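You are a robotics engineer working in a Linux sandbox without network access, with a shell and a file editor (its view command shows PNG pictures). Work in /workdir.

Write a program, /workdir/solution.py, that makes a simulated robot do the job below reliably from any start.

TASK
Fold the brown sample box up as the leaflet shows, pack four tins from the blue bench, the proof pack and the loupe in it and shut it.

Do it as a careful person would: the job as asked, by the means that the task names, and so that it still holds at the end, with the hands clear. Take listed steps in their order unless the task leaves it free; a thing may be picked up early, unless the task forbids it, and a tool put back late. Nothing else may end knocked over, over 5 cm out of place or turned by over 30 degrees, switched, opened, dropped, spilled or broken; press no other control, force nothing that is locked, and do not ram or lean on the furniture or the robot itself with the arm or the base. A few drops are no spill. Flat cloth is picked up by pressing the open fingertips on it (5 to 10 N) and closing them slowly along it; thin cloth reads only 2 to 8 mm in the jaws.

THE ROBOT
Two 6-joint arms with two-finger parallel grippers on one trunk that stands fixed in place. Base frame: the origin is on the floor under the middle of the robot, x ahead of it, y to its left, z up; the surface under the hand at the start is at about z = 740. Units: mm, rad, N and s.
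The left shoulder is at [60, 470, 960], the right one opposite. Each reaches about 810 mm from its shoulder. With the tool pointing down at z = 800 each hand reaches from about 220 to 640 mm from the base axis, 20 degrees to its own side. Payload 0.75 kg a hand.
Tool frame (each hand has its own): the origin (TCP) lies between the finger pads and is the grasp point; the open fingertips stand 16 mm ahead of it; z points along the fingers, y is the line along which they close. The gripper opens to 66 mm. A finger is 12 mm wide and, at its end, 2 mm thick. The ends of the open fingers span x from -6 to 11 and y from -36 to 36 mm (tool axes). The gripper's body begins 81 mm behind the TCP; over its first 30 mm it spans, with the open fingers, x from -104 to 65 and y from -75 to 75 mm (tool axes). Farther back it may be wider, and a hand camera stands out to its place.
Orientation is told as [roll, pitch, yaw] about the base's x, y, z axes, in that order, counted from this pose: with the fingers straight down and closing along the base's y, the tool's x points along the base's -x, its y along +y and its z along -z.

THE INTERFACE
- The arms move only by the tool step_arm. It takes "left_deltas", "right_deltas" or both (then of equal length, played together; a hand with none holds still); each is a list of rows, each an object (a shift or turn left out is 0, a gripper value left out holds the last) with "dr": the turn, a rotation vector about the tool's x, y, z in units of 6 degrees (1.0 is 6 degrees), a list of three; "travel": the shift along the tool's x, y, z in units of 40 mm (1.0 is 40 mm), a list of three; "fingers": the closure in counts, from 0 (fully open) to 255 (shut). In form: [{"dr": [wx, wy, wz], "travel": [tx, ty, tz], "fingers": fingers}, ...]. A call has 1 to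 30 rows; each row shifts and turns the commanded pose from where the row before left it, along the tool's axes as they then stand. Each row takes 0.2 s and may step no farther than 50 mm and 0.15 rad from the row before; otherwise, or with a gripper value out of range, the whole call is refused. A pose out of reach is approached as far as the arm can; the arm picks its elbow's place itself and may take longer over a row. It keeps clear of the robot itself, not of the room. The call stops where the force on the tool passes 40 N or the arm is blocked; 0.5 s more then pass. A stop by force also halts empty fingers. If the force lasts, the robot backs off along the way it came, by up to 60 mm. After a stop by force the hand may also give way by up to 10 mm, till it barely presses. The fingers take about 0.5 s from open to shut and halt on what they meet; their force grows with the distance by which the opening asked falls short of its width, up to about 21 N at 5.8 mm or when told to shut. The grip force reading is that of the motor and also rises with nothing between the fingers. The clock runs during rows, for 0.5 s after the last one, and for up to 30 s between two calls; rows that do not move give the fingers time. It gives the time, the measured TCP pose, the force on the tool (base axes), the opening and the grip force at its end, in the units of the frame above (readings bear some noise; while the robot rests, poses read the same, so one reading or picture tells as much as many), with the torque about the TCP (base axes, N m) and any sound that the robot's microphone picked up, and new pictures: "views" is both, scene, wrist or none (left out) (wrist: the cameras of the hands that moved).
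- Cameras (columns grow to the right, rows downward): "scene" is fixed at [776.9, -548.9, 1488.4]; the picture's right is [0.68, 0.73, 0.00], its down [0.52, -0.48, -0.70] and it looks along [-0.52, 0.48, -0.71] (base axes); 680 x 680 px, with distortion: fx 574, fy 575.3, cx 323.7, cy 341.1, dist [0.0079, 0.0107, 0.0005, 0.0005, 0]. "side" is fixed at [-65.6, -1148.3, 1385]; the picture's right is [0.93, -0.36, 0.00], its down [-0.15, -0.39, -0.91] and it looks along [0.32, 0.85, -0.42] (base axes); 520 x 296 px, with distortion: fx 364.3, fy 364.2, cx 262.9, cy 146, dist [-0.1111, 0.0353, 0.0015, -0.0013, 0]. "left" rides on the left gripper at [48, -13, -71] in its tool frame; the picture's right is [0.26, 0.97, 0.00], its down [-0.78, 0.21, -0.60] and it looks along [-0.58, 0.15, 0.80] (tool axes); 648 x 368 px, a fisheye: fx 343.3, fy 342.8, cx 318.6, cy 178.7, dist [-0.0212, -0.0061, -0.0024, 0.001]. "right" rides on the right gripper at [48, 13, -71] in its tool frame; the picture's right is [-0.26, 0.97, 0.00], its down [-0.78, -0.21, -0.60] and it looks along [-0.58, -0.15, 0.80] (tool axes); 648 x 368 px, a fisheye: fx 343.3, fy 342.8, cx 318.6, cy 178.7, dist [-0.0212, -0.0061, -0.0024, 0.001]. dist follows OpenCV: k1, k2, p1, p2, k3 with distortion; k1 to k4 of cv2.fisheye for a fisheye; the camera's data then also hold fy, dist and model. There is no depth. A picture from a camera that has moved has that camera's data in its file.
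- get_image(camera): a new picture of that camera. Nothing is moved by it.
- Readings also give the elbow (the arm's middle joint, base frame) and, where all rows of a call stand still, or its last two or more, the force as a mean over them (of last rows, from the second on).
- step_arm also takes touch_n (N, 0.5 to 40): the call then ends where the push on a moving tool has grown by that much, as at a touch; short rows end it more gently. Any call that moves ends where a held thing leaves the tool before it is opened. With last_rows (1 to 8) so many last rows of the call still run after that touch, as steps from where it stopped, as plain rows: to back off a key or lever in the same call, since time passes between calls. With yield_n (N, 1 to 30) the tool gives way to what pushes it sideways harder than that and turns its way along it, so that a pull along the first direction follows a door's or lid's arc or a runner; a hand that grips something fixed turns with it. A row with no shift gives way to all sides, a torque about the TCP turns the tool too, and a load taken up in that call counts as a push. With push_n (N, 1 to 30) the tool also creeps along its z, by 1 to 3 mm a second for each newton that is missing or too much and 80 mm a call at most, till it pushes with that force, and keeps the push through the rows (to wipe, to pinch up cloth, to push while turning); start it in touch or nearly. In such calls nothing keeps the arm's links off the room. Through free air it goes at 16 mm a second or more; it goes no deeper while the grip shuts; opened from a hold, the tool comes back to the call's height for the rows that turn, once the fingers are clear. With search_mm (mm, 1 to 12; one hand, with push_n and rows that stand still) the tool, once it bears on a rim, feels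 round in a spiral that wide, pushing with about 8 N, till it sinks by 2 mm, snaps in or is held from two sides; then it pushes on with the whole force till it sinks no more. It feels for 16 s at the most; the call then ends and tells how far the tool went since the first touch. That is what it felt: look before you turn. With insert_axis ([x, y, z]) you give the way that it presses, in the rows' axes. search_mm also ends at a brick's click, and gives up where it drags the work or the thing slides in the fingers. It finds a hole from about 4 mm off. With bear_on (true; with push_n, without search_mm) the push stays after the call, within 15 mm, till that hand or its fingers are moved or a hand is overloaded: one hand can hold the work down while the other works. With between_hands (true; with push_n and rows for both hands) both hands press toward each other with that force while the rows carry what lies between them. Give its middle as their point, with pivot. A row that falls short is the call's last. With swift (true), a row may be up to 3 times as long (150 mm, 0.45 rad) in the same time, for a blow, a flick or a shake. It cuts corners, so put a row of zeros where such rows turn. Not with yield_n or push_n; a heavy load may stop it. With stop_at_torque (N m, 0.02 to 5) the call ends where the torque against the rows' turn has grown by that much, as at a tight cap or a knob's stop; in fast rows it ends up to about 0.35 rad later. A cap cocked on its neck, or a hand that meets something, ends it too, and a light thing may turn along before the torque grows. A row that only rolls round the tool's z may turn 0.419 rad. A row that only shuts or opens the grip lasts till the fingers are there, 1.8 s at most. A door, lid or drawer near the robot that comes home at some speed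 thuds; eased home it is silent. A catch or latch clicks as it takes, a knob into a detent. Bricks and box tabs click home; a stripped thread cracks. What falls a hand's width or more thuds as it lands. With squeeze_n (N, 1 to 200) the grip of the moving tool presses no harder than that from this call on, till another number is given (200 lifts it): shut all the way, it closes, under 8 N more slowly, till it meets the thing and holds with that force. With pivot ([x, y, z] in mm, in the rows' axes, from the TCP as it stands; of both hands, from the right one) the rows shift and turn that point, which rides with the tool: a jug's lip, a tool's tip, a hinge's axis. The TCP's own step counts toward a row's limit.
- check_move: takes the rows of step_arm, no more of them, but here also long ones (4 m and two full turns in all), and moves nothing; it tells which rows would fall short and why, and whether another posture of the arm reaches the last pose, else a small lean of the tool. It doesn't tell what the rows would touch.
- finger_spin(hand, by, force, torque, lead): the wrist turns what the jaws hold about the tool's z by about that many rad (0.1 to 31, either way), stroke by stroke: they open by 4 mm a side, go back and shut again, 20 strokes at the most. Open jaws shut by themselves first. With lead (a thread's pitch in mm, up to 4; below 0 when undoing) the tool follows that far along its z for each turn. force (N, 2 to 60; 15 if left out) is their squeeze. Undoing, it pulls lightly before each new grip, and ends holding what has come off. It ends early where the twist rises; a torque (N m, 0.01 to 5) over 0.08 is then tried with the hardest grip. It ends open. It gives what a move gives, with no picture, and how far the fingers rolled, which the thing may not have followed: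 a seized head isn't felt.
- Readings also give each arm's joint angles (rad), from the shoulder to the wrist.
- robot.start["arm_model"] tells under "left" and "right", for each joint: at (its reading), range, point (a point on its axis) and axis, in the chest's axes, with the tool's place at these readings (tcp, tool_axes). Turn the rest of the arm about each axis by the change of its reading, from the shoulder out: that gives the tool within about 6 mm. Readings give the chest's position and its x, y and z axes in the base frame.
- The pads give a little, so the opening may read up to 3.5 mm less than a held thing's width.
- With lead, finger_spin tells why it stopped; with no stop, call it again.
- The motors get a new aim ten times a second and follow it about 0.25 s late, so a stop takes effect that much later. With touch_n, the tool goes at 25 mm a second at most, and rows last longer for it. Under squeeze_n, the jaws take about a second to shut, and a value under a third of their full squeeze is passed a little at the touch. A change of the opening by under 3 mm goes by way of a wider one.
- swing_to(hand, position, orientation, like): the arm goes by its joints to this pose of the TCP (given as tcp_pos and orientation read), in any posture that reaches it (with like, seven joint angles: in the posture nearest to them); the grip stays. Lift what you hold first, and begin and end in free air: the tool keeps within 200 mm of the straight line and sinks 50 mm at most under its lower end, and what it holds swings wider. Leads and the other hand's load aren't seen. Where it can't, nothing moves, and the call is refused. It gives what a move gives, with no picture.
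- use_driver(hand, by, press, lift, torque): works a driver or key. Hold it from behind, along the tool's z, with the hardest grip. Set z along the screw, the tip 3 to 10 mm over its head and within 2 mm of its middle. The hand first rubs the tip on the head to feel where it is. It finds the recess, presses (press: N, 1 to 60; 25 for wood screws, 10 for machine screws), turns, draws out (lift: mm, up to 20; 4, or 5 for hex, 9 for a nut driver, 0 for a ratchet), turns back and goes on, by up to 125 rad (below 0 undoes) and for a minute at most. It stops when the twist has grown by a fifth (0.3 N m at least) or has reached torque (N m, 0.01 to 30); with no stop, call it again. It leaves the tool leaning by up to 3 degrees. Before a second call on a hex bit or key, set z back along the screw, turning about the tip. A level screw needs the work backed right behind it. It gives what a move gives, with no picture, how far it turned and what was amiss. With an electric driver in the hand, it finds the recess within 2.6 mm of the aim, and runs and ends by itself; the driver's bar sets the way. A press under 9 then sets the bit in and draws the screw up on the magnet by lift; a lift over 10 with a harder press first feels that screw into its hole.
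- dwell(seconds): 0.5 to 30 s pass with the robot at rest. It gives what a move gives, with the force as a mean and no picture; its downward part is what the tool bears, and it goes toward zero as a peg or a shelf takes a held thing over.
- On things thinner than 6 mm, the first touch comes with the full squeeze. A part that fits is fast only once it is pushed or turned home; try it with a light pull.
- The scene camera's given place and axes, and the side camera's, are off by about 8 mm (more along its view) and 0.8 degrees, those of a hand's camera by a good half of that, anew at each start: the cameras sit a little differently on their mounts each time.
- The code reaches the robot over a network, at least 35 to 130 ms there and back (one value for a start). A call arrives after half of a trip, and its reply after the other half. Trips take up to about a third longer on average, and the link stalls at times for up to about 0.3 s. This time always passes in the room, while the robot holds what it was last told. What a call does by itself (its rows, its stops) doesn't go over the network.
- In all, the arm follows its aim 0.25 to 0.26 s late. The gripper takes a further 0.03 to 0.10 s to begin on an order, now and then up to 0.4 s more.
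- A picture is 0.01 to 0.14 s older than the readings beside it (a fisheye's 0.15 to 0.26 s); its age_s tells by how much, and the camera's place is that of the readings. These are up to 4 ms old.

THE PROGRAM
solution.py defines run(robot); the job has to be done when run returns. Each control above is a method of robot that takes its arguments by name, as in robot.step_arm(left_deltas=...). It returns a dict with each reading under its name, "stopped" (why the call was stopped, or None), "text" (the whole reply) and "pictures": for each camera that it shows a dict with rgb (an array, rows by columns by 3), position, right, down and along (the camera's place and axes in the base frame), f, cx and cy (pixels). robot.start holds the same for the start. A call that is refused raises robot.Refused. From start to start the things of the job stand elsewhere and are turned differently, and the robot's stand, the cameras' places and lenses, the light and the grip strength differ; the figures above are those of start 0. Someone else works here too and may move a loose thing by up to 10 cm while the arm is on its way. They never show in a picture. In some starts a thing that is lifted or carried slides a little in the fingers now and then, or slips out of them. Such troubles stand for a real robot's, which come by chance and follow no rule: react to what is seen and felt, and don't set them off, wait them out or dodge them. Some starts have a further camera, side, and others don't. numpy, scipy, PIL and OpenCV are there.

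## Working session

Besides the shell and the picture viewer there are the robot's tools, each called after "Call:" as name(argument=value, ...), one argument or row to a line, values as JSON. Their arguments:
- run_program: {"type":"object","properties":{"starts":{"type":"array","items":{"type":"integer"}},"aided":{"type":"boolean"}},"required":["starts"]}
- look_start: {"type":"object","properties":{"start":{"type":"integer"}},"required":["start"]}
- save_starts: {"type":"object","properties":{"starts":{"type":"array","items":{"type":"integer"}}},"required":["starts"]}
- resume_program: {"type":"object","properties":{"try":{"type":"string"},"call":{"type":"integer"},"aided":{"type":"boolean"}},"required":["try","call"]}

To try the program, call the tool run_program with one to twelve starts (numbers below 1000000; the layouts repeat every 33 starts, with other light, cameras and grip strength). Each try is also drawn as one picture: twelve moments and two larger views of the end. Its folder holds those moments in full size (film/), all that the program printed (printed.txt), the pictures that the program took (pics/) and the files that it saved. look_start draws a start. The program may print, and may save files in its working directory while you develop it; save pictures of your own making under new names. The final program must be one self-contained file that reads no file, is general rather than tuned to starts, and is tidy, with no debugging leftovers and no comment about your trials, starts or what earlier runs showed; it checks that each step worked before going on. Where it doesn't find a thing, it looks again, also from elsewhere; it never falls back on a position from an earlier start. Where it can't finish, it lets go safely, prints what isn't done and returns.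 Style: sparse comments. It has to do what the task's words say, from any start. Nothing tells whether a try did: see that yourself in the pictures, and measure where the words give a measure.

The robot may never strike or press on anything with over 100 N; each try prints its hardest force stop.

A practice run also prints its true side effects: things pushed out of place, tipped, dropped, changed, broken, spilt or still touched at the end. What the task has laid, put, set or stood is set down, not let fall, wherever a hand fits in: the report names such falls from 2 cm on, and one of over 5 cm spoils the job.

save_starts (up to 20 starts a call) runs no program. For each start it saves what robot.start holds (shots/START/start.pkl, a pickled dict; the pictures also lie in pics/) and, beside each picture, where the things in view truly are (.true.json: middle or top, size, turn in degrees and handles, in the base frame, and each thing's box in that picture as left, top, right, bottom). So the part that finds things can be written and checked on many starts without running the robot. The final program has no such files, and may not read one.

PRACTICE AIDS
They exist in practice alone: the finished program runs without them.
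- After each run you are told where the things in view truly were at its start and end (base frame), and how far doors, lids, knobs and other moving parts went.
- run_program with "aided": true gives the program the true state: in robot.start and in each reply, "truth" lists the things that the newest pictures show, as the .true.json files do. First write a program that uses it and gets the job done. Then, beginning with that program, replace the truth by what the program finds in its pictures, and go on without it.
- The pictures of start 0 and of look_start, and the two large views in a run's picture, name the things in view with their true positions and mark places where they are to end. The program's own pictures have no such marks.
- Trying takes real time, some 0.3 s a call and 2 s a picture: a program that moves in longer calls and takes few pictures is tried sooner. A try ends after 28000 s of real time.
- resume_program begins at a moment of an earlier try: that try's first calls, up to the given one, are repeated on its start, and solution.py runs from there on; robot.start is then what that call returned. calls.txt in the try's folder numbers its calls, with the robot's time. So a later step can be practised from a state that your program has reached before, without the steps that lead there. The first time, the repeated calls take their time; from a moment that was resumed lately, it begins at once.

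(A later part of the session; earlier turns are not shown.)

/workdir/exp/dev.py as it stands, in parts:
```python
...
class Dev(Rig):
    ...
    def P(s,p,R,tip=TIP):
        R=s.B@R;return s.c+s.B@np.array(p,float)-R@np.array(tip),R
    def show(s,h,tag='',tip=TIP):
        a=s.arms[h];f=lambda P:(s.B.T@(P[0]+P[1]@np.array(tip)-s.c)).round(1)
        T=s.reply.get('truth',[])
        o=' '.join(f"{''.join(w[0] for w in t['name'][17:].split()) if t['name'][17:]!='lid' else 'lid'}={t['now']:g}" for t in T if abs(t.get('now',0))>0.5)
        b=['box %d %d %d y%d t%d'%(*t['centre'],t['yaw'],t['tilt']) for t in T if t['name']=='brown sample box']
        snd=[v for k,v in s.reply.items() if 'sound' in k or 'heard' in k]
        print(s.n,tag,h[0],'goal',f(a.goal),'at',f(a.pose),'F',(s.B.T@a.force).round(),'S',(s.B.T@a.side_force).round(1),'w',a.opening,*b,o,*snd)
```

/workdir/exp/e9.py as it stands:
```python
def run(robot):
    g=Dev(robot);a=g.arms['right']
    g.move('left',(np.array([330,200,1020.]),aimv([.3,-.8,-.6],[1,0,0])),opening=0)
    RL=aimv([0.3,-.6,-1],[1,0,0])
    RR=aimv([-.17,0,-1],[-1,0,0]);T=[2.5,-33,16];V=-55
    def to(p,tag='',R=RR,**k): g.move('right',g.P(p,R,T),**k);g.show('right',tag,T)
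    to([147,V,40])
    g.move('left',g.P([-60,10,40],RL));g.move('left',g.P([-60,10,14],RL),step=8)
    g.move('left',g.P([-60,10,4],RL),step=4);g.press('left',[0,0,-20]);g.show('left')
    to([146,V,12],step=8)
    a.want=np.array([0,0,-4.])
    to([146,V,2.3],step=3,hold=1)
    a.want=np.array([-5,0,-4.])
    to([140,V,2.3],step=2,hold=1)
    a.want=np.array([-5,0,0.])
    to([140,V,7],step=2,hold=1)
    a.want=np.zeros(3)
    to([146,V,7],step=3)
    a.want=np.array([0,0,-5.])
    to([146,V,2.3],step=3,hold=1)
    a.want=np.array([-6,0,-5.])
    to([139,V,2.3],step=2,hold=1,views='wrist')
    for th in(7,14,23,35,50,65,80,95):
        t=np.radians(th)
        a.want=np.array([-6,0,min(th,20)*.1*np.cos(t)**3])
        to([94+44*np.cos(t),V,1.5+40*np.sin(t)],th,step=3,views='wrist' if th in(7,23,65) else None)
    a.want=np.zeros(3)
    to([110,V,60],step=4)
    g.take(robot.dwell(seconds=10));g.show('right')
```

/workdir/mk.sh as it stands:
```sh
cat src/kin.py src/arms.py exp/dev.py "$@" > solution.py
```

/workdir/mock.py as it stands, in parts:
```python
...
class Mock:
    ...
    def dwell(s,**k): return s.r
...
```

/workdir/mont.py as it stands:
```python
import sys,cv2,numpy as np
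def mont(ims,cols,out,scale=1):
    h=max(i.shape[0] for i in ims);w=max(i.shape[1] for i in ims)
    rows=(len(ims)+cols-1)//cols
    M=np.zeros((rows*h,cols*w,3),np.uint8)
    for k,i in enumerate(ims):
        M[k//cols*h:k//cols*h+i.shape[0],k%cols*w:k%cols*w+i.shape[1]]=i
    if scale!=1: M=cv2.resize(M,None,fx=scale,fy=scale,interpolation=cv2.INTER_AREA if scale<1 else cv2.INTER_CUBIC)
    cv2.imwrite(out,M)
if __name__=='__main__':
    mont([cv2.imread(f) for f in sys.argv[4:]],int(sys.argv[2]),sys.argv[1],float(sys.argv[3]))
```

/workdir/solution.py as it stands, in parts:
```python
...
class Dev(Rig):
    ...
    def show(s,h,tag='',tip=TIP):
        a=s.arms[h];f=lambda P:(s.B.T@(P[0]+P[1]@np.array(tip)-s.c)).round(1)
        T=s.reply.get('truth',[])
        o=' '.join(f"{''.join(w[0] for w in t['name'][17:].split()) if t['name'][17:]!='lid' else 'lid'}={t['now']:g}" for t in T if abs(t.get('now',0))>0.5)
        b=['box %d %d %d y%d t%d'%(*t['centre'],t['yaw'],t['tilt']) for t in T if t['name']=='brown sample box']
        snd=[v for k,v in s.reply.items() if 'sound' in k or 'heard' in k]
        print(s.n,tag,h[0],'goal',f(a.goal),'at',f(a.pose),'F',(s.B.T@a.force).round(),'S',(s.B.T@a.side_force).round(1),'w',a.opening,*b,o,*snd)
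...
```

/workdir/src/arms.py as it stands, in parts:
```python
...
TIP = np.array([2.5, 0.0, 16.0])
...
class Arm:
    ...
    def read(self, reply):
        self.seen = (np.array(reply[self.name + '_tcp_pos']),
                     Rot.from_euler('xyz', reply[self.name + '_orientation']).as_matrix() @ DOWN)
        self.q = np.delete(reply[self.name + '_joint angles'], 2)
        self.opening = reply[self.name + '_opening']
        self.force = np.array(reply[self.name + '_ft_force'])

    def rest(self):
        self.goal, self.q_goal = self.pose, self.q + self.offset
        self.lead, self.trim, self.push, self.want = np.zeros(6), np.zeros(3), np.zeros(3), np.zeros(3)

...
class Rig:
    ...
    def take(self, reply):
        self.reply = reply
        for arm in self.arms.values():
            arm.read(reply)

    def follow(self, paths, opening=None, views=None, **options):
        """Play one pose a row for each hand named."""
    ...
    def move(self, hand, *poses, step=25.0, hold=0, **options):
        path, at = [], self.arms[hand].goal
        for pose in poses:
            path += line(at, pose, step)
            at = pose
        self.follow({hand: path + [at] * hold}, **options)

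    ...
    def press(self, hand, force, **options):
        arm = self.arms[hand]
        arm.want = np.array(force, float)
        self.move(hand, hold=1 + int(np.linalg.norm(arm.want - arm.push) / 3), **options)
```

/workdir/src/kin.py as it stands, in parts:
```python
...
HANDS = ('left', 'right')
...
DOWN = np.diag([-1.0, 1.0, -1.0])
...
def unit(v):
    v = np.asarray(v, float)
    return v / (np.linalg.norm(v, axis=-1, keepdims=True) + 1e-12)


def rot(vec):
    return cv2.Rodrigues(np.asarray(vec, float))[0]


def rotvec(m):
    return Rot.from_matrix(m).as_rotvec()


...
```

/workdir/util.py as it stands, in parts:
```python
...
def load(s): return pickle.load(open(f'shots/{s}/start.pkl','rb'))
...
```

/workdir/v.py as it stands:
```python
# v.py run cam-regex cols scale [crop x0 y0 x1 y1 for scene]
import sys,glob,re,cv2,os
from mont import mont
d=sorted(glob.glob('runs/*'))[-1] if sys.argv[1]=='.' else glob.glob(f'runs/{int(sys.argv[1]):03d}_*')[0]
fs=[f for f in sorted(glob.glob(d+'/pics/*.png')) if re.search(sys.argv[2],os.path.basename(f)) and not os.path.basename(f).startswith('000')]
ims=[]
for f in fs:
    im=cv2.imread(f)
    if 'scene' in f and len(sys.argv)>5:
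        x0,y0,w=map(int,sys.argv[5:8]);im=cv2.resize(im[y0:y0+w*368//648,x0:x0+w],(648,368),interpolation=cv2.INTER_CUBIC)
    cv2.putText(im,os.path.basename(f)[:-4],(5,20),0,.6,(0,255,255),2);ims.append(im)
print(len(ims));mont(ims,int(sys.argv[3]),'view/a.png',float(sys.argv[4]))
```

Call:
run_program(
  starts=[24],
  aided=true,
)

```text
start 24: the program ran to its end; ended at 47 s after 23 calls; force stops 0; side effects: ink box is still touched; picture: runs/015_start24/film.png
truly, at the start (base frame, mm): brown sample box middle [358.0, -62.0, 741.0], turned -2.0 degrees; tin middle [462.0, -279.0, 749.0], turned -76.0 degrees; brown sample box inside top [358.0, -60.0, 743.0], turned -2.0 degrees; tin middle [549.0, -331.0, 749.0], turned 8.0 degrees; tin middle [270.0, 390.0, 749.0], turned 169.0 degrees; tin middle [610.0, 250.0, 749.0], turned -110.0 degrees; proof pack middle [386.0, -320.0, 749.0], turned 150.0 degrees; loupe middle [537.0, 337.0, 749.0], turned 175.0 degrees; brown sample box inner wall middle [353.0, -217.0, 741.0], turned to 0.0 degrees (shut 90.0, open 0.0); brown sample box wall top middle [354.0, -192.0, 741.0], turned to -0.0 degrees (shut 90.0, open 0.0); brown sample box front wall middle [355.0, -166.0, 741.0], turned to -0.0 degrees (shut 90.0, open 0.0); brown sample box lid middle [363.0, 141.0, 741.0], turned to 0.0 degrees (shut 90.0, open 0.0); brown sample box left lid wing middle [254.0, 147.0, 741.0], turned to 0.0 degrees (shut 90.0, open 0.0); brown sample box back wall middle [360.0, 42.0, 741.0], turned to -0.0 degrees (shut 90.0, open 0.0); brown sample box right front ear middle [474.0, -172.0, 741.0], turned to -0.0 degrees (shut 90.0, open 0.0); brown sample box left back ear middle [242.0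, 45.0, 741.0], turned to 0.0 degrees (shut 90.0, open 0.0)
truly, at the end (base frame, mm): brown sample box middle [354.0, -67.0, 741.0], turned -4.0 degrees; tin middle [462.0, -279.0, 749.0], turned -76.0 degrees; brown sample box inside top [354.0, -65.0, 743.0], turned -4.0 degrees; tin middle [549.0, -331.0, 749.0], turned 8.0 degrees; tin middle [270.0, 390.0, 749.0], turned 169.0 degrees; tin middle [610.0, 250.0, 749.0], turned -110.0 degrees; proof pack middle [386.0, -320.0, 749.0], turned 150.0 degrees; loupe middle [537.0, 337.0, 749.0], turned 175.0 degrees; brown sample box left side middle [235.0, -59.0, 742.0], turned to 0.2 degrees (shut 90.0, open 0.0); brown sample box right side middle [463.0, -75.0, 760.0], turned to 54.1 degrees (shut 90.0, open 0.0); brown sample box right front ear middle [456.0, -181.0, 760.0], turned to -0.0 degrees (shut 90.0, open 0.0); brown sample box left back ear middle [242.0, 45.0, 742.0], turned to 0.1 degrees (shut 90.0, open 0.0); brown sample box back wall middle [361.0, 37.0, 741.0], turned to 0.1 degrees (shut 90.0, open 0.0); brown sample box front wall middle [346.0, -171.0, 742.0], turned to 0.0 degrees (shut 90.0, open 0.0); brown sample box left front ear middle [227.0, -165.0, 742.0], turned to 0.0 degrees (shut 90.0, open 0.0); brown sample box wall top middle [344.0, -197.0, 742.0], turned to -0.0 degrees (shut 90.0, open 0.0)
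truly, parts that move: brown sample box inner wall turns from 90 (shut) to 0 (open) degrees: 0 at the start, 0 to 0 on the way, -0 at the end; brown sample box wall top turns from 90 (shut) to 0 (open) degrees: -0 at the start, -0 to -0 on the way, -0 at the end; brown sample box front wall turns from 90 (shut) to 0 (open) degrees: -0 at the start, -0 to -0 on the way, 0 at the end; brown sample box lid turns from 90 (shut) to 0 (open) degrees: 0 at the start, 0 to 0 on the way, 0 at the end; brown sample box left lid wing turns from 90 (shut) to 0 (open) degrees: 0 at the start, 0 to 0 on the way, 0 at the end; brown sample box back wall turns from 90 (shut) to 0 (open) degrees: -0 at the start, -0 to 0.2 on the way, 0.1 at the end; brown sample box right front ear turns from 90 (shut) to 0 (open) degrees: -0 at the start, -0 to -0 on the way, -0 at the end; brown sample box left back ear turns from 90 (shut) to 0 (open) degrees: 0 at the start, 0 to 0.1 on the way, 0.1 at the end
2  r goal [147. -55.  40.] at [144.5 -56.7  35.5] F [-13. -12.   2.] S [-0.9 -1.1  0.2] w 66.0 box 358 -62 741 y-2 t0 
6  l goal [-60.  10.   4.] at [-60.1  10.6   3.9] F [-0.  2. 27.] S [-10.7   2.3  -4.3] w 0.0 box 358 -63 741 y-1 t0 
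7  r goal [146. -55.  12.] at [144.8 -57.4   8.8] F [2. 2. 4.] S [-2.8 -2.1  0.5] w 66.0 box 358 -63 741 y-1 t0 
8  r goal [146.  -55.    2.3] at [143.9 -58.9   2.3] F [-8. -7. 16.] S [ 2.1  1.8 -0.4] w 64.6 box 358 -63 741 y-1 t0 
9  r goal [140.  -55.    2.3] at [140.1 -58.3   2.4] F [23. 11. -2.] S [-6.5 -0.8  1. ] w 66.0 box 358 -63 741 y-1 t0 
10  r goal [140. -55.   7.] at [137.9 -61.3   3.7] F [10.  2. -7.] S [-6.   2.2  1. ] w 66.0 box 357 -64 741 y-2 t0 rs=1.5
11  r goal [146. -55.   7.] at [144.1 -57.    3.2] F [-15. -11.   2.] S [-1.1 -0.5  0.2] w 66.0 box 357 -64 741 y-2 t0 rs=1
12  r goal [146.  -55.    2.3] at [145.1 -56.5   2.4] F [-12. -10.  15.] S [ 0.5  0.1 -0.1] w 64.9 box 357 -64 741 y-2 t0 rs=1
13  r goal [139.  -55.    2.3] at [138.  -55.7   2.2] F [23. 11. -0.] S [-6.6  2.1  1. ] w 66.0 box 357 -64 741 y-2 t0 rs=0.8
14 7 r goal [137.7 -55.    6.4] at [136.3 -58.3   4.7] F [20.  8. -8.] S [-7.2  3.6  1.1] w 66.0 box 356 -65 741 y-3 t0 rs=3.6
15 14 r goal [136.7 -55.   11.2] at [135.3 -59.1   8.7] F [22. 11. -9.] S [-6.3  3.8  1. ] w 66.0 box 355 -66 741 y-3 t0 rs=8.8
16 23 r goal [134.5 -55.   17.1] at [133.  -61.1  13.6] F [24. 11. -9.] S [-6.3  4.6  1. ] w 66.0 box 355 -66 741 y-4 t0 rs=15.1
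17 35 r goal [130.  -55.   24.4] at [129.9 -62.5  20.3] F [23. 10. -8.] S [-6.3  5.3  0.9] w 66.0 box 354 -67 741 y-4 t0 rs=24.1
18 50 r goal [122.3 -55.   32.1] at [122.7 -62.2  31.4] F [21.  9. -4.] S [-7.3  5.1  1.1] w 66.0 box 354 -67 741 y-4 t0 rs=41.3
19 65 r goal [112.6 -55.   37.8] at [108.7 -58.7  38. ] F [18.  9. -3.] S [-6.7  3.4  1.1] w 66.0 box 354 -67 741 y-4 t0 rs=64.4
20 80 r goal [101.6 -55.   40.9] at [ 91.3 -53.8  37.5] F [18. 11. -4.] S [-3.9  2.2  0.6] w 66.0 box 354 -67 741 y-4 t0 rs=88.1
21 95 r goal [ 90.2 -55.   41.3] at [ 78.6 -53.1  36.5] F [16. 11. -6.] S [-4.7  1.8  0.8] w 66.0 box 354 -67 741 y-4 t0 rs=109.4
22  r goal [110. -55.  60.] at [108.7 -57.   56.1] F [-13. -11.   1.] S [-1.5 -0.1  0.2] w 66.0 box 354 -67 741 y-4 t0 rs=54.1
23  r goal [ 77.5 -55.   65.5] at [ 77.5 -56.9  61.6] F [-7. -5.  1.] S [-1.  -0.2  0.2] w 66.0 box 354 -67 741 y-4 t0 rs=54.1
```

```bash
cd /workdir
python3 - <<'E'
s=open('exp/e9.py').read()
s=s[:s.index("    for th in(7,14")]
s=s.replace("def to(p,tag='',R=RR,**k): g.move('right',g.P(p,R,T),**k);g.show('right',tag,T)","def to(p,tag='',R=RR,**k): g.move('right',g.P(p,R,T),**k);tag!='' and g.show('right',tag,T)").replace(",views='wrist'","")
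s+='''    for th in(14,35,55):
        t=np.radians(th)
        a.want=np.array([-6,0,min(th,20)*.1*np.cos(t)**3])
        to([94+44*np.cos(t),V,1.5+40*np.sin(t)],th,step=3)
    a.want=np.zeros(3)
    def arc(th,r=36,off=2): t=np.radians(th);return [92.5+r*np.cos(t)+off*np.sin(t),V,3.5+r*np.sin(t)-off*np.cos(t)]
    to([146,V,20],'rest',step=4)
    to([146,V,8],step=4);to([132,V,10],step=4);cur=20
    for top,wait in((75,0),(95,0),(120,0),(140,0),(140,20),(160,0),(175,0)):
        g.move('right',*[g.P(arc(t),RR,T) for t in np.linspace(cur,top,10)],hold=1);g.show('right',top,T)
        if wait: g.take(robot.dwell(seconds=wait));g.show('right',top,T)
        cur=max(20,top*.4)
        g.move('right',*[g.P(arc(t),RR,T) for t in np.linspace(top,cur,8)],hold=1);g.show('right','rest',T)
    g.take(robot.dwell(seconds=30));g.show('right')
    g.move('right',hold=1,views='both')
'''
open('exp/e10.py','w').write(s)
E
sh mk.sh exp/e10.py; python3 mock.py
```

```text
dry run ok, calls 34
```

Call:
run_program(
  starts=[24],
  aided=true,
)

```text
start 24: the program ran to its end; ended at 122 s after 36 calls; force stops 0; side effects: ink box is still touched; picture: runs/016_start24/film.png
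truly, at the start (base frame, mm): brown sample box middle [358.0, -62.0, 741.0], turned -2.0 degrees; tin middle [462.0, -279.0, 749.0], turned -76.0 degrees; brown sample box inside top [358.0, -60.0, 743.0], turned -2.0 degrees; tin middle [549.0, -331.0, 749.0], turned 8.0 degrees; tin middle [270.0, 390.0, 749.0], turned 169.0 degrees; tin middle [610.0, 250.0, 749.0], turned -110.0 degrees; proof pack middle [386.0, -320.0, 749.0], turned 150.0 degrees; loupe middle [537.0, 337.0, 749.0], turned 175.0 degrees; brown sample box inner wall middle [353.0, -217.0, 741.0], turned to 0.0 degrees (shut 90.0, open 0.0); brown sample box wall top middle [354.0, -192.0, 741.0], turned to -0.0 degrees (shut 90.0, open 0.0); brown sample box front wall middle [355.0, -166.0, 741.0], turned to -0.0 degrees (shut 90.0, open 0.0); brown sample box lid middle [363.0, 141.0, 741.0], turned to 0.0 degrees (shut 90.0, open 0.0); brown sample box left lid wing middle [254.0, 147.0, 741.0], turned to 0.0 degrees (shut 90.0, open 0.0); brown sample box back wall middle [360.0, 42.0, 741.0], turned to -0.0 degrees (shut 90.0, open 0.0); brown sample box right front ear middle [474.0, -172.0, 741.0], turned to -0.0 degrees (shut 90.0, open 0.0); brown sample box left back ear middle [242.0, 45.0, 741.0], turned to 0.0 degrees (shut 90.0, open 0.0)
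truly, at the end (base frame, mm): brown sample box middle [353.0, -67.0, 741.0], turned -4.0 degrees; tin middle [462.0, -279.0, 749.0], turned -76.0 degrees; brown sample box inside top [353.0, -66.0, 743.0], turned -4.0 degrees; tin middle [549.0, -331.0, 749.0], turned 8.0 degrees; tin middle [270.0, 390.0, 749.0], turned 169.0 degrees; tin middle [610.0, 250.0, 749.0], turned -110.0 degrees; proof pack middle [386.0, -320.0, 749.0], turned 150.0 degrees; loupe middle [537.0, 337.0, 749.0], turned 175.0 degrees; brown sample box right side middle [454.0, -75.0, 764.0], turned to 77.3 degrees (shut 90.0, open 0.0); brown sample box left side middle [234.0, -58.0, 742.0], turned to 0.2 degrees (shut 90.0, open 0.0); brown sample box right front ear middle [446.0, -182.0, 763.0], turned to -1.1 degrees (shut 90.0, open 0.0); brown sample box left back ear middle [243.0, 45.0, 742.0], turned to 0.2 degrees (shut 90.0, open 0.0); brown sample box back wall middle [361.0, 37.0, 741.0], turned to 0.2 degrees (shut 90.0, open 0.0); brown sample box front wall middle [345.0, -171.0, 742.0], turned to 0.0 degrees (shut 90.0, open 0.0); brown sample box wall top middle [343.0, -197.0, 742.0], turned to -0.0 degrees (shut 90.0, open 0.0); brown sample box left front ear middle [226.0, -164.0, 742.0], turned to 0.0 degrees (shut 90.0, open 0.0)
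truly, parts that move: brown sample box inner wall turns from 90 (shut) to 0 (open) degrees: 0 at the start, 0 to 0 on the way, -0 at the end; brown sample box wall top turns from 90 (shut) to 0 (open) degrees: -0 at the start, -0 to -0 on the way, -0 at the end; brown sample box front wall turns from 90 (shut) to 0 (open) degrees: -0 at the start, -0 to -0 on the way, 0 at the end; brown sample box lid turns from 90 (shut) to 0 (open) degrees: 0 at the start, 0 to 0 on the way, 0 at the end; brown sample box left lid wing turns from 90 (shut) to 0 (open) degrees: 0 at the start, 0 to 0 on the way, 0 at the end; brown sample box back wall turns from 90 (shut) to 0 (open) degrees: -0 at the start, -0 to 0.2 on the way, 0.2 at the end; brown sample box right front ear turns from 90 (shut) to 0 (open) degrees: -0 at the start, -7.2 to -0 on the way, -1.1 at the end; brown sample box left back ear turns from 90 (shut) to 0 (open) degrees: 0 at the start, 0 to 0.2 on the way, 0.2 at the end
 -62.2  20.2] F [24. 10. -8.] S [-5.7  4.3  0.9] w 66.0 box 354 -67 741 y-4 t0 rs=24.2
16 55 r goal [119.2 -55.   34.3] at [119.5 -61.8  34.2] F [22.  8. -2.] S [-5.6  4.9  0.8] w 66.0 box 354 -67 741 y-4 t0 rs=47.4
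17 rest r goal [146. -55.  20.] at [144.2 -57.2  16.7] F [-14. -11.   2.] S [-2.2  0.2  0.4] w 66.0 box 354 -67 741 y-4 t0 rs=20.3
20 75 r goal [103.7 -55.   37.8] at [108.9 -59.6  35.2] F [17. 14. -6.] S [-2.1  0.4  0.3] w 66.0 box 354 -67 741 y-4 t0 rs=62.5
21 rest r goal [124.7 -55.   19.8] at [126.8 -59.9  16.7] F [-11. -11.   2.] S [-1.8  1.8  0.3] w 66.0 box 354 -67 741 y-4 t0 rs=30.4
22 95 r goal [ 91.4 -55.   39.5] at [ 97.8 -59.6  38.8] F [17. 12. -4.] S [-3.6  0.1  0.5] w 66.0 box 354 -67 741 y-4 t0 rs=77.7
23 rest r goal [122.1 -55.   24.1] at [123.1 -58.8  20.6] F [-11. -10.   1.] S [-2.8  1.8  0.4] w 66.0 box 354 -67 741 y-4 t0 rs=38.8
24 120 r goal [ 76.2 -55.   35.7] at [ 83.8 -59.3  37.2] F [16. 11. -4.] S [-4.3  0.   0.6] w 66.0 box 353 -67 741 y-4 t0 rs=99.5
25 rest r goal [118.1 -55.   28.9] at [117.1 -56.8  25.7] F [-13. -11.   3.] S [-1.8  1.   0.3] w 66.0 box 353 -67 741 y-4 t0 rs=49.5
26 140 r goal [ 66.2 -55.   28.2] at [ 74.1 -57.8  34.3] F [13. 10.  0.] S [-4.3 -0.2  0.6] w 66.0 box 353 -67 741 y-4 t0 rs=116.6
27 rest r goal [114.3 -55.   32.2] at [113.4 -56.7  27.9] F [-11.  -8.   3.] S [-0.9  0.1  0.1] w 66.0 box 353 -67 741 y-4 t0 rs=58.7
28 140 r goal [ 66.2 -55.   28.2] at [ 74.4 -57.6  33.7] F [12. 10.  0.] S [-3.5  0.1  0.5] w 66.0 box 353 -67 741 y-4 t0 rs=116.3
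29 140 r goal [ 66.2 -55.   28.2] at [ 74.  -58.   34.1] F [ 5.  3. -1.] S [-4.3 -0.4  0.6] w 66.0 box 353 -67 741 y-4 t0 rs=116.6
30 rest r goal [114.3 -55.   32.2] at [112.8 -57.4  28.9] F [-13. -10.   2.] S [-1.8  1.3  0.3] w 66.0 box 353 -67 741 y-4 t0 rs=68.7
31 160 r goal [ 59.4 -55.   17.7] at [ 69.1 -59.3  22.5] F [-2. -6. 11.] S [-3.5  0.4  0.5] w 66.0 box 353 -67 741 y-4 t0 rs=136.1 rfe=-2.3
32 rest r goal [110.1 -55.   35. ] at [109.4 -57.2  31.4] F [-12. -10.   2.] S [-1.5  1.7  0.2] w 66.0 box 353 -67 741 y-4 t0 rs=73.8 rfe=-0.9
33 175 r goal [ 56.8 -55.    8.6] at [ 70.9 -57.1  19.4] F [ 9.  3. 17.] S [-3.5  1.4  0.5] w 66.0 box 353 -67 741 y-4 t0 rs=138.6 rfe=-7.2
34 rest r goal [106.7 -55.   36.6] at [105.4 -57.3  32.6] F [-11. -10.   2.] S [-2.6  0.3  0.4] w 66.0 box 353 -67 741 y-4 t0 rs=77.4 rfe=-1.2
35  r goal [ 74.2 -55.   42.2] at [ 74.  -57.2  37.3] F [-3. -2.  1.] S [-2.4  0.5  0.4] w 66.0 box 353 -67 741 y-4 t0 rs=77.3 rfe=-1.1
```

```bash
cd /workdir
cat > exp/dev.py <<'E'
import pickle,copy,base64,zlib,traceback
np.set_printoptions(suppress=True,linewidth=170)
def aimv(z,y):
    z=unit(z);y=unit(np.array(y,float)-z*(np.array(y)@z));return np.c_[np.cross(y,z),y,z]
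def tool(ahead,tilt=0,out=None,lean=0):
    """fingers down, camera looking along 'ahead', tilted that way; leaning over to 'out'"""
    ahead=unit(ahead);R=np.c_[-ahead,np.cross(Z,ahead),-Z]
    R=rot(np.cross(ahead,Z)*np.radians(tilt))@R
    return R if out is None else rot(np.cross(Z,unit(out))*np.radians(lean))@R
class Dev(Rig):
    def __init__(s,robot):
        Rig.__init__(s,robot);s.n=0;s.states={};s.ang={};s.tip={h:TIP for h in HANDS};s.z0={'left':1.2,'right':2.2}
        s.arms['left'].offset=np.radians([.64,-.21,.42,1.5,-2.36,1.61]);s.arms['right'].offset=np.radians([.12,-.15,-.3,.54,.68,-1.57])
        for a in s.arms.values(): a.rest()
        if STATE: s.__dict__.update({k:v for k,v in STATE.items() if k!='arms'});[s.arms[h].__dict__.update(STATE['arms'][h]) for h in HANDS]
        else: s.locate()
    def locate(s):
        for t in s.reply['truth']:
            if t['name']=='brown sample box': s.c=np.r_[t['centre'][:2],740.];s.B=rot(Z*np.radians(t['yaw']));return
        print('no box in truth')
    def take(s,reply):
        Rig.take(s,reply);s.n+=1
        s.states[s.n]=copy.deepcopy({**{k:v for k,v in s.__dict__.items() if k not in('robot','reply','states','arms')},'arms':{h:a.__dict__ for h,a in s.arms.items()}})
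        snd=[v for k,v in s.reply.items() if 'sound' in k or 'heard' in k]
        if snd: print(s.n,'SOUND',snd)
    def P(s,h,p,R):
        R=s.B@R;return s.c+Z*s.z0[h]+s.B@np.array(p,float)-R@np.array(s.tip[h]),R
    def to(s,h,R,*ps,want=None,**k):
        if want is not None: s.arms[h].want=s.B@np.array(want,float)
        s.move(h,*[s.P(h,p,R) for p in ps],**k)
    def wait(s,t):
        while t>0: s.take(s.robot.dwell(seconds=min(t,30)));t-=30
    def look(s,views='both'):
        s.follow({h:[s.arms[h].goal] for h in HANDS},views=views)
    def show(s,h,tag=''):
        a=s.arms[h];f=lambda P:(s.B.T@(P[0]+P[1]@np.array(s.tip[h])-s.c)-Z*s.z0[h]).round(1)
        T=s.reply.get('truth',[])
        o=' '.join(sorted({f"{''.join(w[0] for w in t['name'][17:].split()) if t['name'][17:]!='lid' else 'lid'}={t['now']:.0f}" for t in T if abs(t.get('now',0))>0.5}))
        b=['box %d %d %d y%d t%d'%(*t['centre'],t['yaw'],t['tilt']) for t in T if t['name']=='brown sample box'][:1]
        print(s.n,tag,h[0],f(a.goal),'at',f(a.pose),'F',(s.B.T@a.force).round().astype(int),'w',a.opening,*b,o)
    def pin(s,h,uv,ahead,tilt=40,force=17):
        R=tool(ahead,tilt);s.tip[h]=np.array([8,0,16.])
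        s.to(h,R,[*uv,75],opening=66);s.to(h,R,[*uv,14],step=12)
        s.to(h,R,[*uv,2.8],step=4);s.press(h,[0,0,-force])
    def unpin(s,h,up=70):
        s.press(h,[0,0,0]);p,R=s.arms[h].goal;s.move(h,(p+Z*up,R))
    def drag(s,h,d):
        a=s.arms[h];f=a.want.copy();d=np.r_[d,0.]
        s.press(h,unit(d)*3-Z*8);s.move(h,(a.goal[0]+d,a.goal[1]),step=6,hold=1);s.press(h,f);s.locate()
    def flap(s,h,at,out,length,ahead,tilt=25,top=140,hold=0,push=5,lift=2,release=True):
        at=np.r_[at,1.4];out=np.array(out,float);R=tool(ahead,tilt,out,10)
        s.tip[h]=np.array([2.5+6*np.sign(tilt),33*np.sign(R[:,1]@out),16])
        e=at*[1,1,0]+out*length
        s.to(h,R,e+out*7+Z*75,opening=66);s.to(h,R,e+out*7+Z*12,step=12)
        s.to(h,R,e+out*7,step=4,want=-4*Z,hold=1)
        s.to(h,R,e,step=3,want=-4*Z-push*out,hold=1)
        s.to(h,R,e+Z*7,step=3,want=-push*out,hold=1);s.show(h,'nudge')
        s.to(h,R,e+Z*6+out*6,step=3,want=0*Z)
        s.to(h,R,e+out*6,step=3,want=-5*Z,hold=1)
        s.to(h,R,e-out,step=3,want=-5*Z-push*out,hold=1);s.show(h,'under')
        arc=lambda th,r,off=0:at+r*(out*np.cos(np.radians(th))+Z*np.sin(np.radians(th)))
        s.to(h,R,*[arc(t,length-2)-Z for t in(10,20,30)],step=4,want=lift*Z-push*out);s.show(h,30)
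        s.to(h,R,arc(45,length-4),arc(60,length-8),step=5,want=-push*.8*out);s.show(h,60)
        r=length-11
        if top>100:
            s.to(h,R,arc(80,r),arc(100,r),step=6,want=-3.5*out)
            s.to(h,R,arc(120,r),arc(top,r),step=6,want=-2.5*out-2.5*Z,hold=1);s.show(h,'top')
        else:
            s.to(h,R,arc(75,r),arc(top,r),step=6,want=-1.5*out,hold=1);s.show(h,'top')
        s.wait(hold)
        if release:
            s.to(h,R,arc(110,r),arc(80,r),arc(70,r)+Z*45,step=10,want=0*Z);s.show(h,'rest');s.locate()
        return R
    def ear(s,h,su,sv,hold=0):
        R=tool([0,-sv,0],15);s.tip[h]=TIP
        pt=lambda th,r=34,z=20:np.array([su*(96.3-r*np.sin(np.radians(th))),sv*(78.2-5+r*np.cos(np.radians(th))),z])
        s.to(h,R,pt(-45,48,75),opening=0);s.to(h,R,pt(-45,48),step=15)
        s.to(h,R,pt(0),pt(30),pt(55),step=6);s.show(h,'ear')
        s.to(h,R,pt(80),pt(100),pt(118),step=6,hold=1);s.show(h,'ear')
        s.wait(hold)
        s.to(h,R,pt(90),pt(60,34,30),pt(55,34,75),step=12);s.show(h,'rest')
def run(robot):
    g=Dev(robot)
    try: script(g)
    except Exception as e: print('EXC',repr(e)[:300],[f.lineno for f in traceback.extract_tb(e.__traceback__)]);g.show('left');g.show('right');assert not hasattr(robot,'calls'),traceback.format_exc()
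    if not hasattr(robot,'calls'): pickle.dump(g.states,open('states.pkl','wb'))
E
cat > mk.sh <<'E'
# mk.sh script [run call]
python3 - "$@" <<'P'
import sys,glob,pickle,base64
st='STATE=None\n'
if len(sys.argv)>2:
    S=pickle.load(open(glob.glob(f'runs/{int(sys.argv[2]):03d}_*/states.pkl')[0],'rb'))[int(sys.argv[3])]
    st=f'STATE=pickle.loads(base64.b64decode({base64.b64encode(pickle.dumps(S))!r}))\n'
open('solution.py','w').write(''.join(open(f).read() for f in('src/kin.py','src/arms.py','exp/dev.py',sys.argv[1]))+st)
P
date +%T
E
cat > exp/e11.py <<'E'
def script(g):
    g.move('right',(np.array([380,-300,950.]),tool([1,1,0],20)))
    g.pin('left',[0,55],[0,-1,0]);g.show('left')
    g.drag('left',[42,-10]);g.show('left');g.look()
    g.flap('right',[96.3,-40],[1,0,0],44.3,[0,1,0],hold=60)
    g.flap('right',[-96.3,-40],[-1,0,0],44.3,[0,1,0],hold=10)
    g.look()
    g.ear('right',-1,-1,10);g.ear('right',1,-1,0)
    g.look();g.show('right')
E
sh mk.sh exp/e11.py; python3 mock.py
```

```text
22:16:26Traceback (most recent call last):
  File "/workdir/mock.py", line 24, in <module>
    with contextlib.redirect_stdout(io.StringIO()): S['run'](m)
                                                    ~~~~~~~~^^^
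  File "solution.py", line 287, in run
    g=Dev(robot)
  File "solution.py", line 220, in __init__
    else: s.locate()
          ~~~~~~~~^^
  File "solution.py", line 222, in locate
    for t in s.reply['truth']:
             ~~~~~~~^^^^^^^^^
KeyError: 'truth'
```

Call:
run_program(
  starts=[24],
  aided=true,
)

```text
start 24: the program crashed; ended at 104 s after 27 calls; force stops 0; side effects: ink box is still touched; picture: runs/017_start24/film.png
truly, at the start (base frame, mm): brown sample box middle [358.0, -62.0, 741.0], turned -2.0 degrees; tin middle [462.0, -279.0, 749.0], turned -76.0 degrees; brown sample box inside top [358.0, -60.0, 743.0], turned -2.0 degrees; tin middle [549.0, -331.0, 749.0], turned 8.0 degrees; tin middle [270.0, 390.0, 749.0], turned 169.0 degrees; tin middle [610.0, 250.0, 749.0], turned -110.0 degrees; proof pack middle [386.0, -320.0, 749.0], turned 150.0 degrees; loupe middle [537.0, 337.0, 749.0], turned 175.0 degrees; brown sample box inner wall middle [353.0, -217.0, 741.0], turned to 0.0 degrees (shut 90.0, open 0.0); brown sample box wall top middle [354.0, -192.0, 741.0], turned to -0.0 degrees (shut 90.0, open 0.0); brown sample box front wall middle [355.0, -166.0, 741.0], turned to -0.0 degrees (shut 90.0, open 0.0); brown sample box lid middle [363.0, 141.0, 741.0], turned to 0.0 degrees (shut 90.0, open 0.0); brown sample box left lid wing middle [254.0, 147.0, 741.0], turned to 0.0 degrees (shut 90.0, open 0.0); brown sample box back wall middle [360.0, 42.0, 741.0], turned to -0.0 degrees (shut 90.0, open 0.0); brown sample box right front ear middle [474.0, -172.0, 741.0], turned to -0.0 degrees (shut 90.0, open 0.0); brown sample box left back ear middle [242.0, 45.0, 741.0], turned to 0.0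 degrees (shut 90.0, open 0.0)
truly, at the end (base frame, mm): brown sample box middle [390.0, -77.0, 741.0], turned -4.0 degrees; tin middle [462.0, -280.0, 749.0], turned -76.0 degrees; brown sample box inside top [390.0, -76.0, 743.0], turned -4.0 degrees; tin middle [549.0, -331.0, 749.0], turned 8.0 degrees; tin middle [270.0, 390.0, 749.0], turned 169.0 degrees; tin middle [610.0, 250.0, 749.0], turned -110.0 degrees; proof pack middle [386.0, -320.0, 749.0], turned 150.0 degrees; loupe middle [537.0, 337.0, 749.0], turned 175.0 degrees; brown sample box back wall middle [396.0, 27.0, 742.0], turned to 0.3 degrees (shut 90.0, open 0.0); brown sample box left side middle [271.0, -70.0, 742.0], turned to 0.4 degrees (shut 90.0, open 0.0); brown sample box left front ear middle [265.0, -176.0, 742.0], turned to -0.0 degrees (shut 90.0, open 0.0); brown sample box right back ear middle [497.0, 20.0, 763.0], turned to -0.2 degrees (shut 90.0, open 0.0); brown sample box right side middle [491.0, -84.0, 764.0], turned to 78.4 degrees (shut 90.0, open 0.0); brown sample box left back ear middle [278.0, 34.0, 742.0], turned to 0.9 degrees (shut 90.0, open 0.0); brown sample box lid middle [403.0, 126.0, 742.0], turned to -0.3 degrees (shut 90.0, open 0.0); brown sample box front wall middle [384.0, -181.0, 742.0], turned to 0.1 degrees (shut 90.0, open 0.0)
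truly, parts that move: brown sample box inner wall turns from 90 (shut) to 0 (open) degrees: 0 at the start, 0 to 0 on the way, -0 at the end; brown sample box wall top turns from 90 (shut) to 0 (open) degrees: -0 at the start, -0 to -0 on the way, -0 at the end; brown sample box front wall turns from 90 (shut) to 0 (open) degrees: -0 at the start, -0 to 0.2 on the way, 0.1 at the end; brown sample box lid turns from 90 (shut) to 0 (open) degrees: 0 at the start, -0.3 to 0 on the way, -0.3 at the end; brown sample box left lid wing turns from 90 (shut) to 0 (open) degrees: 0 at the start, 0 to 0 on the way, 0 at the end; brown sample box back wall turns from 90 (shut) to 0 (open) degrees: -0 at the start, -0 to 0.3 on the way, 0.3 at the end; brown sample box right front ear turns from 90 (shut) to 0 (open) degrees: -0 at the start, -0 to 0.3 on the way, 0.1 at the end; brown sample box left back ear turns from 90 (shut) to 0 (open) degrees: 0 at the start, 0 to 1 on the way, 0.9 at the end
ecent call last):
  File "solution.py", line 288, in run
    try: script(g)
         ~~~~~~^^^
  File "solution.py", line 296, in script
    g.flap('right',[-96.3,-40],[-1,0,0],44.3,[0,1,0],hold=10)
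    ~~~~~~^^^^^^^^^^^^^^^^^^^^^^^^^^^^^^^^^^^^^^^^^^^^^^^^^^^
  File "solution.py", line 259, in flap
    s.to(h,R,e+out*7,step=4,want=-4*Z,hold=1)
    ~~~~^^^^^^^^^^^^^^^^^^^^^^^^^^^^^^^^^^^^^
  File "solution.py", line 234, in to
    s.move(h,*[s.P(h,p,R) for p in ps],**k)
    ~~~~~~^^^^^^^^^^^^^^^^^^^^^^^^^^^^^^^^^
  File "solution.py", line 190, in move
    self.follow({hand: path + [at] * hold}, **options)
    ~~~~~~~~~~~^^^^^^^^^^^^^^^^^^^^^^^^^^^^^^^^^^^^^^^
  File "solution.py", line 183, in follow
    raise Trouble(self.reply['stopped'] or short[0])
<run_path>.Trouble: row 1 (row 1: the arm would meet the robot's body; short by 4.0 mm and 0.0 rad)

During handling of the above exception, another exception occurred:

Traceback (most recent call last):
  File "solution.py", line 289, in run
    except Exception as e: print('EXC',repr(e)[:300],[f.lineno for f in traceback.extract_tb(e.__traceback__)]);g.show('left');g.show('right');assert not hasattr(robot,'calls'),traceback.format_exc()
                                                                                                                                                      ^^^^^^^^^^^^^^^^^^^^^^^^^^
AssertionError: Traceback (most recent call last):
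  File "solution.py", line 288, in run
    try: script(g)
         ~~~~~~^^^
  File "solution.py", line 296, in script
    g.flap('right',[-96.3,-40],[-1,0,0],44.3,[0,1,0],hold=10)
    ~~~~~~^^^^^^^^^^^^^^^^^^^^^^^^^^^^^^^^^^^^^^^^^^^^^^^^^^^
  File "solution.py", line 259, in flap
    s.to(h,R,e+out*7,step=4,want=-4*Z,hold=1)
    ~~~~^^^^^^^^^^^^^^^^^^^^^^^^^^^^^^^^^^^^^
  File "solution.py", line 234, in to
    s.move(h,*[s.P(h,p,R) for p in ps],**k)
    ~~~~~~^^^^^^^^^^^^^^^^^^^^^^^^^^^^^^^^^
  File "solution.py", line 190, in move
    self.follow({hand: path + [at] * hold}, **options)
    ~~~~~~~~~~~^^^^^^^^^^^^^^^^^^^^^^^^^^^^^^^^^^^^^^^
  File "solution.py", line 183, in follow
    raise Trouble(self.reply['stopped'] or short[0])
<run_path>.Trouble: row 1 (row 1: the arm would meet the robot's body; short by 4.0 mm and 0.0 rad)
```

```bash
cd /workdir; ls runs/017*; python3 v.py . . 3 0.7 150 280 340
```

```text
calls.txt
film
film.png
pics
printed.txt
solution.py
3
```

```bash
cd /workdir && cat > exp/e12.py <<'E'
import re,time
def script(g):
    a=g.arms['right'];out=[]
    def rows(*poses):
        at=a.aim;r=[]
        for p,R in poses:
            r.append({'travel':(at[1].T@(p-at[0])/40).tolist(),'dr':(rotvec(at[1].T@R)/np.radians(6)).tolist()});at=(p,R)
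        return r
    def ok(R,x,z,y=-120):
        r=g.robot.check_move(right_deltas=rows((np.array([380,y,850.]),R),(np.array([380,y,z]),R),(np.array([x,y,z]),R)))
        return r
    R=tool([0,1,0],25,[-1,0,0],10)
    for x in(300,270,240): r=ok(R,x,760.);print({k:v for k,v in r.items() if k!='pictures' and k!='truth'})
E
sh mk.sh exp/e12.py
```

```text
22:19:49
```

Call:
run_program(
  starts=[24],
  aided=true,
)

```text
start 24: the program ran to its end; ended at 0 s after 3 calls; force stops 0; side effects: none; picture: runs/018_start24/film.png
truly, at the start (base frame, mm): brown sample box middle [358.0, -62.0, 741.0], turned -2.0 degrees; tin middle [462.0, -279.0, 749.0], turned -76.0 degrees; brown sample box inside top [358.0, -60.0, 743.0], turned -2.0 degrees; tin middle [549.0, -331.0, 749.0], turned 8.0 degrees; tin middle [270.0, 390.0, 749.0], turned 169.0 degrees; tin middle [610.0, 250.0, 749.0], turned -110.0 degrees; proof pack middle [386.0, -320.0, 749.0], turned 150.0 degrees; loupe middle [537.0, 337.0, 749.0], turned 175.0 degrees; brown sample box inner wall middle [353.0, -217.0, 741.0], turned to 0.0 degrees (shut 90.0, open 0.0); brown sample box wall top middle [354.0, -192.0, 741.0], turned to -0.0 degrees (shut 90.0, open 0.0); brown sample box front wall middle [355.0, -166.0, 741.0], turned to -0.0 degrees (shut 90.0, open 0.0); brown sample box lid middle [363.0, 141.0, 741.0], turned to 0.0 degrees (shut 90.0, open 0.0); brown sample box left lid wing middle [254.0, 147.0, 741.0], turned to 0.0 degrees (shut 90.0, open 0.0); brown sample box back wall middle [360.0, 42.0, 741.0], turned to -0.0 degrees (shut 90.0, open 0.0); brown sample box right front ear middle [474.0, -172.0, 741.0], turned to -0.0 degrees (shut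 90.0, open 0.0); brown sample box left back ear middle [242.0, 45.0, 741.0], turned to 0.0 degrees (shut 90.0, open 0.0)
truly, at the end (base frame, mm): brown sample box middle [358.0, -62.0, 741.0], turned -2.0 degrees; tin middle [462.0, -279.0, 749.0], turned -76.0 degrees; brown sample box inside top [358.0, -60.0, 743.0], turned -2.0 degrees; tin middle [549.0, -331.0, 749.0], turned 8.0 degrees; tin middle [270.0, 390.0, 749.0], turned 169.0 degrees; tin middle [610.0, 250.0, 749.0], turned -110.0 degrees; proof pack middle [386.0, -320.0, 749.0], turned 150.0 degrees; loupe middle [537.0, 337.0, 749.0], turned 175.0 degrees; brown sample box inner wall middle [353.0, -217.0, 741.0], turned to 0.0 degrees (shut 90.0, open 0.0); brown sample box wall top middle [354.0, -192.0, 741.0], turned to -0.0 degrees (shut 90.0, open 0.0); brown sample box front wall middle [355.0, -166.0, 741.0], turned to -0.0 degrees (shut 90.0, open 0.0); brown sample box lid middle [363.0, 141.0, 741.0], turned to 0.0 degrees (shut 90.0, open 0.0); brown sample box left lid wing middle [254.0, 147.0, 741.0], turned to 0.0 degrees (shut 90.0, open 0.0); brown sample box back wall middle [360.0, 42.0, 741.0], turned to -0.0 degrees (shut 90.0, open 0.0); brown sample box right front ear middle [474.0, -172.0, 741.0], turned to -0.0 degrees (shut 90.0, open 0.0); brown sample box left back ear middle [242.0, 45.0, 741.0], turned to 0.0 degrees (shut 90.0, open 0.0)
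truly, parts that move: brown sample box inner wall turns from 90 (shut) to 0 (open) degrees: 0 at the start, 0 to 0 on the way, 0 at the end; brown sample box wall top turns from 90 (shut) to 0 (open) degrees: -0 at the start, -0 to -0 on the way, -0 at the end; brown sample box front wall turns from 90 (shut) to 0 (open) degrees: -0 at the start, -0 to -0 on the way, -0 at the end; brown sample box lid turns from 90 (shut) to 0 (open) degrees: 0 at the start, 0 to 0 on the way, 0 at the end; brown sample box left lid wing turns from 90 (shut) to 0 (open) degrees: 0 at the start, 0 to 0 on the way, 0 at the end; brown sample box back wall turns from 90 (shut) to 0 (open) degrees: -0 at the start, -0 to -0 on the way, -0 at the end; brown sample box right front ear turns from 90 (shut) to 0 (open) degrees: -0 at the start, -0 to -0 on the way, -0 at the end; brown sample box left back ear turns from 90 (shut) to 0 (open) degrees: 0 at the start, 0 to 0 on the way, 0 at the end
{'stopped': None, 'text': 'every row is in reach', 'every row is in reach': ''}
{'stopped': None, 'text': 'every row is in reach', 'every row is in reach': ''}
{'stopped': None, 'text': "right hand would fall short: row 3 (row 3: the arm would meet the robot's body; short by 29.0 mm and 0.0 rad; no clear posture reaches the last pose from here; it does with the tool turned by [-0.384, 0.332, 0.087] rad about the base axes)", 'right hand would fall short': "row 3 (row 3: the arm would meet the robot's body; short by 29.0 mm and 0.0 rad; no clear posture reaches the last pose from here; it does with the tool turned by [-0.384, 0.332, 0.087] rad about the base axes)"}
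```

```bash
cd /workdir && cat > exp/e12.py <<'E'
import re,time
def script(g):
    a=g.arms['right'];out=[]
    def rows(*poses):
        at=a.aim;r=[]
        for p,R in poses:
            r.append({'travel':(at[1].T@(p-at[0])/40).tolist(),'dr':(rotvec(at[1].T@R)/np.radians(6)).tolist()});at=(p,R)
        return r
    def ok(R,z,y=-120,x=170):
        t=g.robot.check_move(right_deltas=rows((np.array([380,y,850.]),R),(np.array([380,y,z]),R),(np.array([x,y,z]),R)))['text']
        m=re.search(r'row 3: the arm would meet the robot.s body; short by ([\d.]+)',t)
        return int(x+float(m[1])) if m else t[:60]
    g.move('left',(np.array([300,400,1020.]),DOWN))
    for w in(66,0):
        g.move('right',opening=w,hold=3)
        for nm,R in(('+v',tool([0,1,0])),('+v25',tool([0,1,0],25)),('+v45',tool([0,1,0],45)),('+v25 l10',tool([0,1,0],25,[-1,0,0],10)),('+v45 l10',tool([0,1,0],45,[-1,0,0],10)),('+v0 l10',tool([0,1,0],0,[-1,0,0],10)),('+v0 l5',tool([0,1,0],0,[-1,0,0],5)),('+u',tool([1,0,0])),('+u20',tool([1,0,0],20)),('+u40',tool([1,0,0],40)),('+uv',tool([1,1,0])),('+uv30',tool([1,1,0],30)),('-uv',tool([-1,1,0]))):
            print(w,nm,[ok(R,z) for z in(745,760,780,800,830)])
    print([ok(tool([1,0,0],20),760,y) for y in(-450,-350,-250,-50)])
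E
sh mk.sh exp/e12.py
```

```text
22:20:23
```

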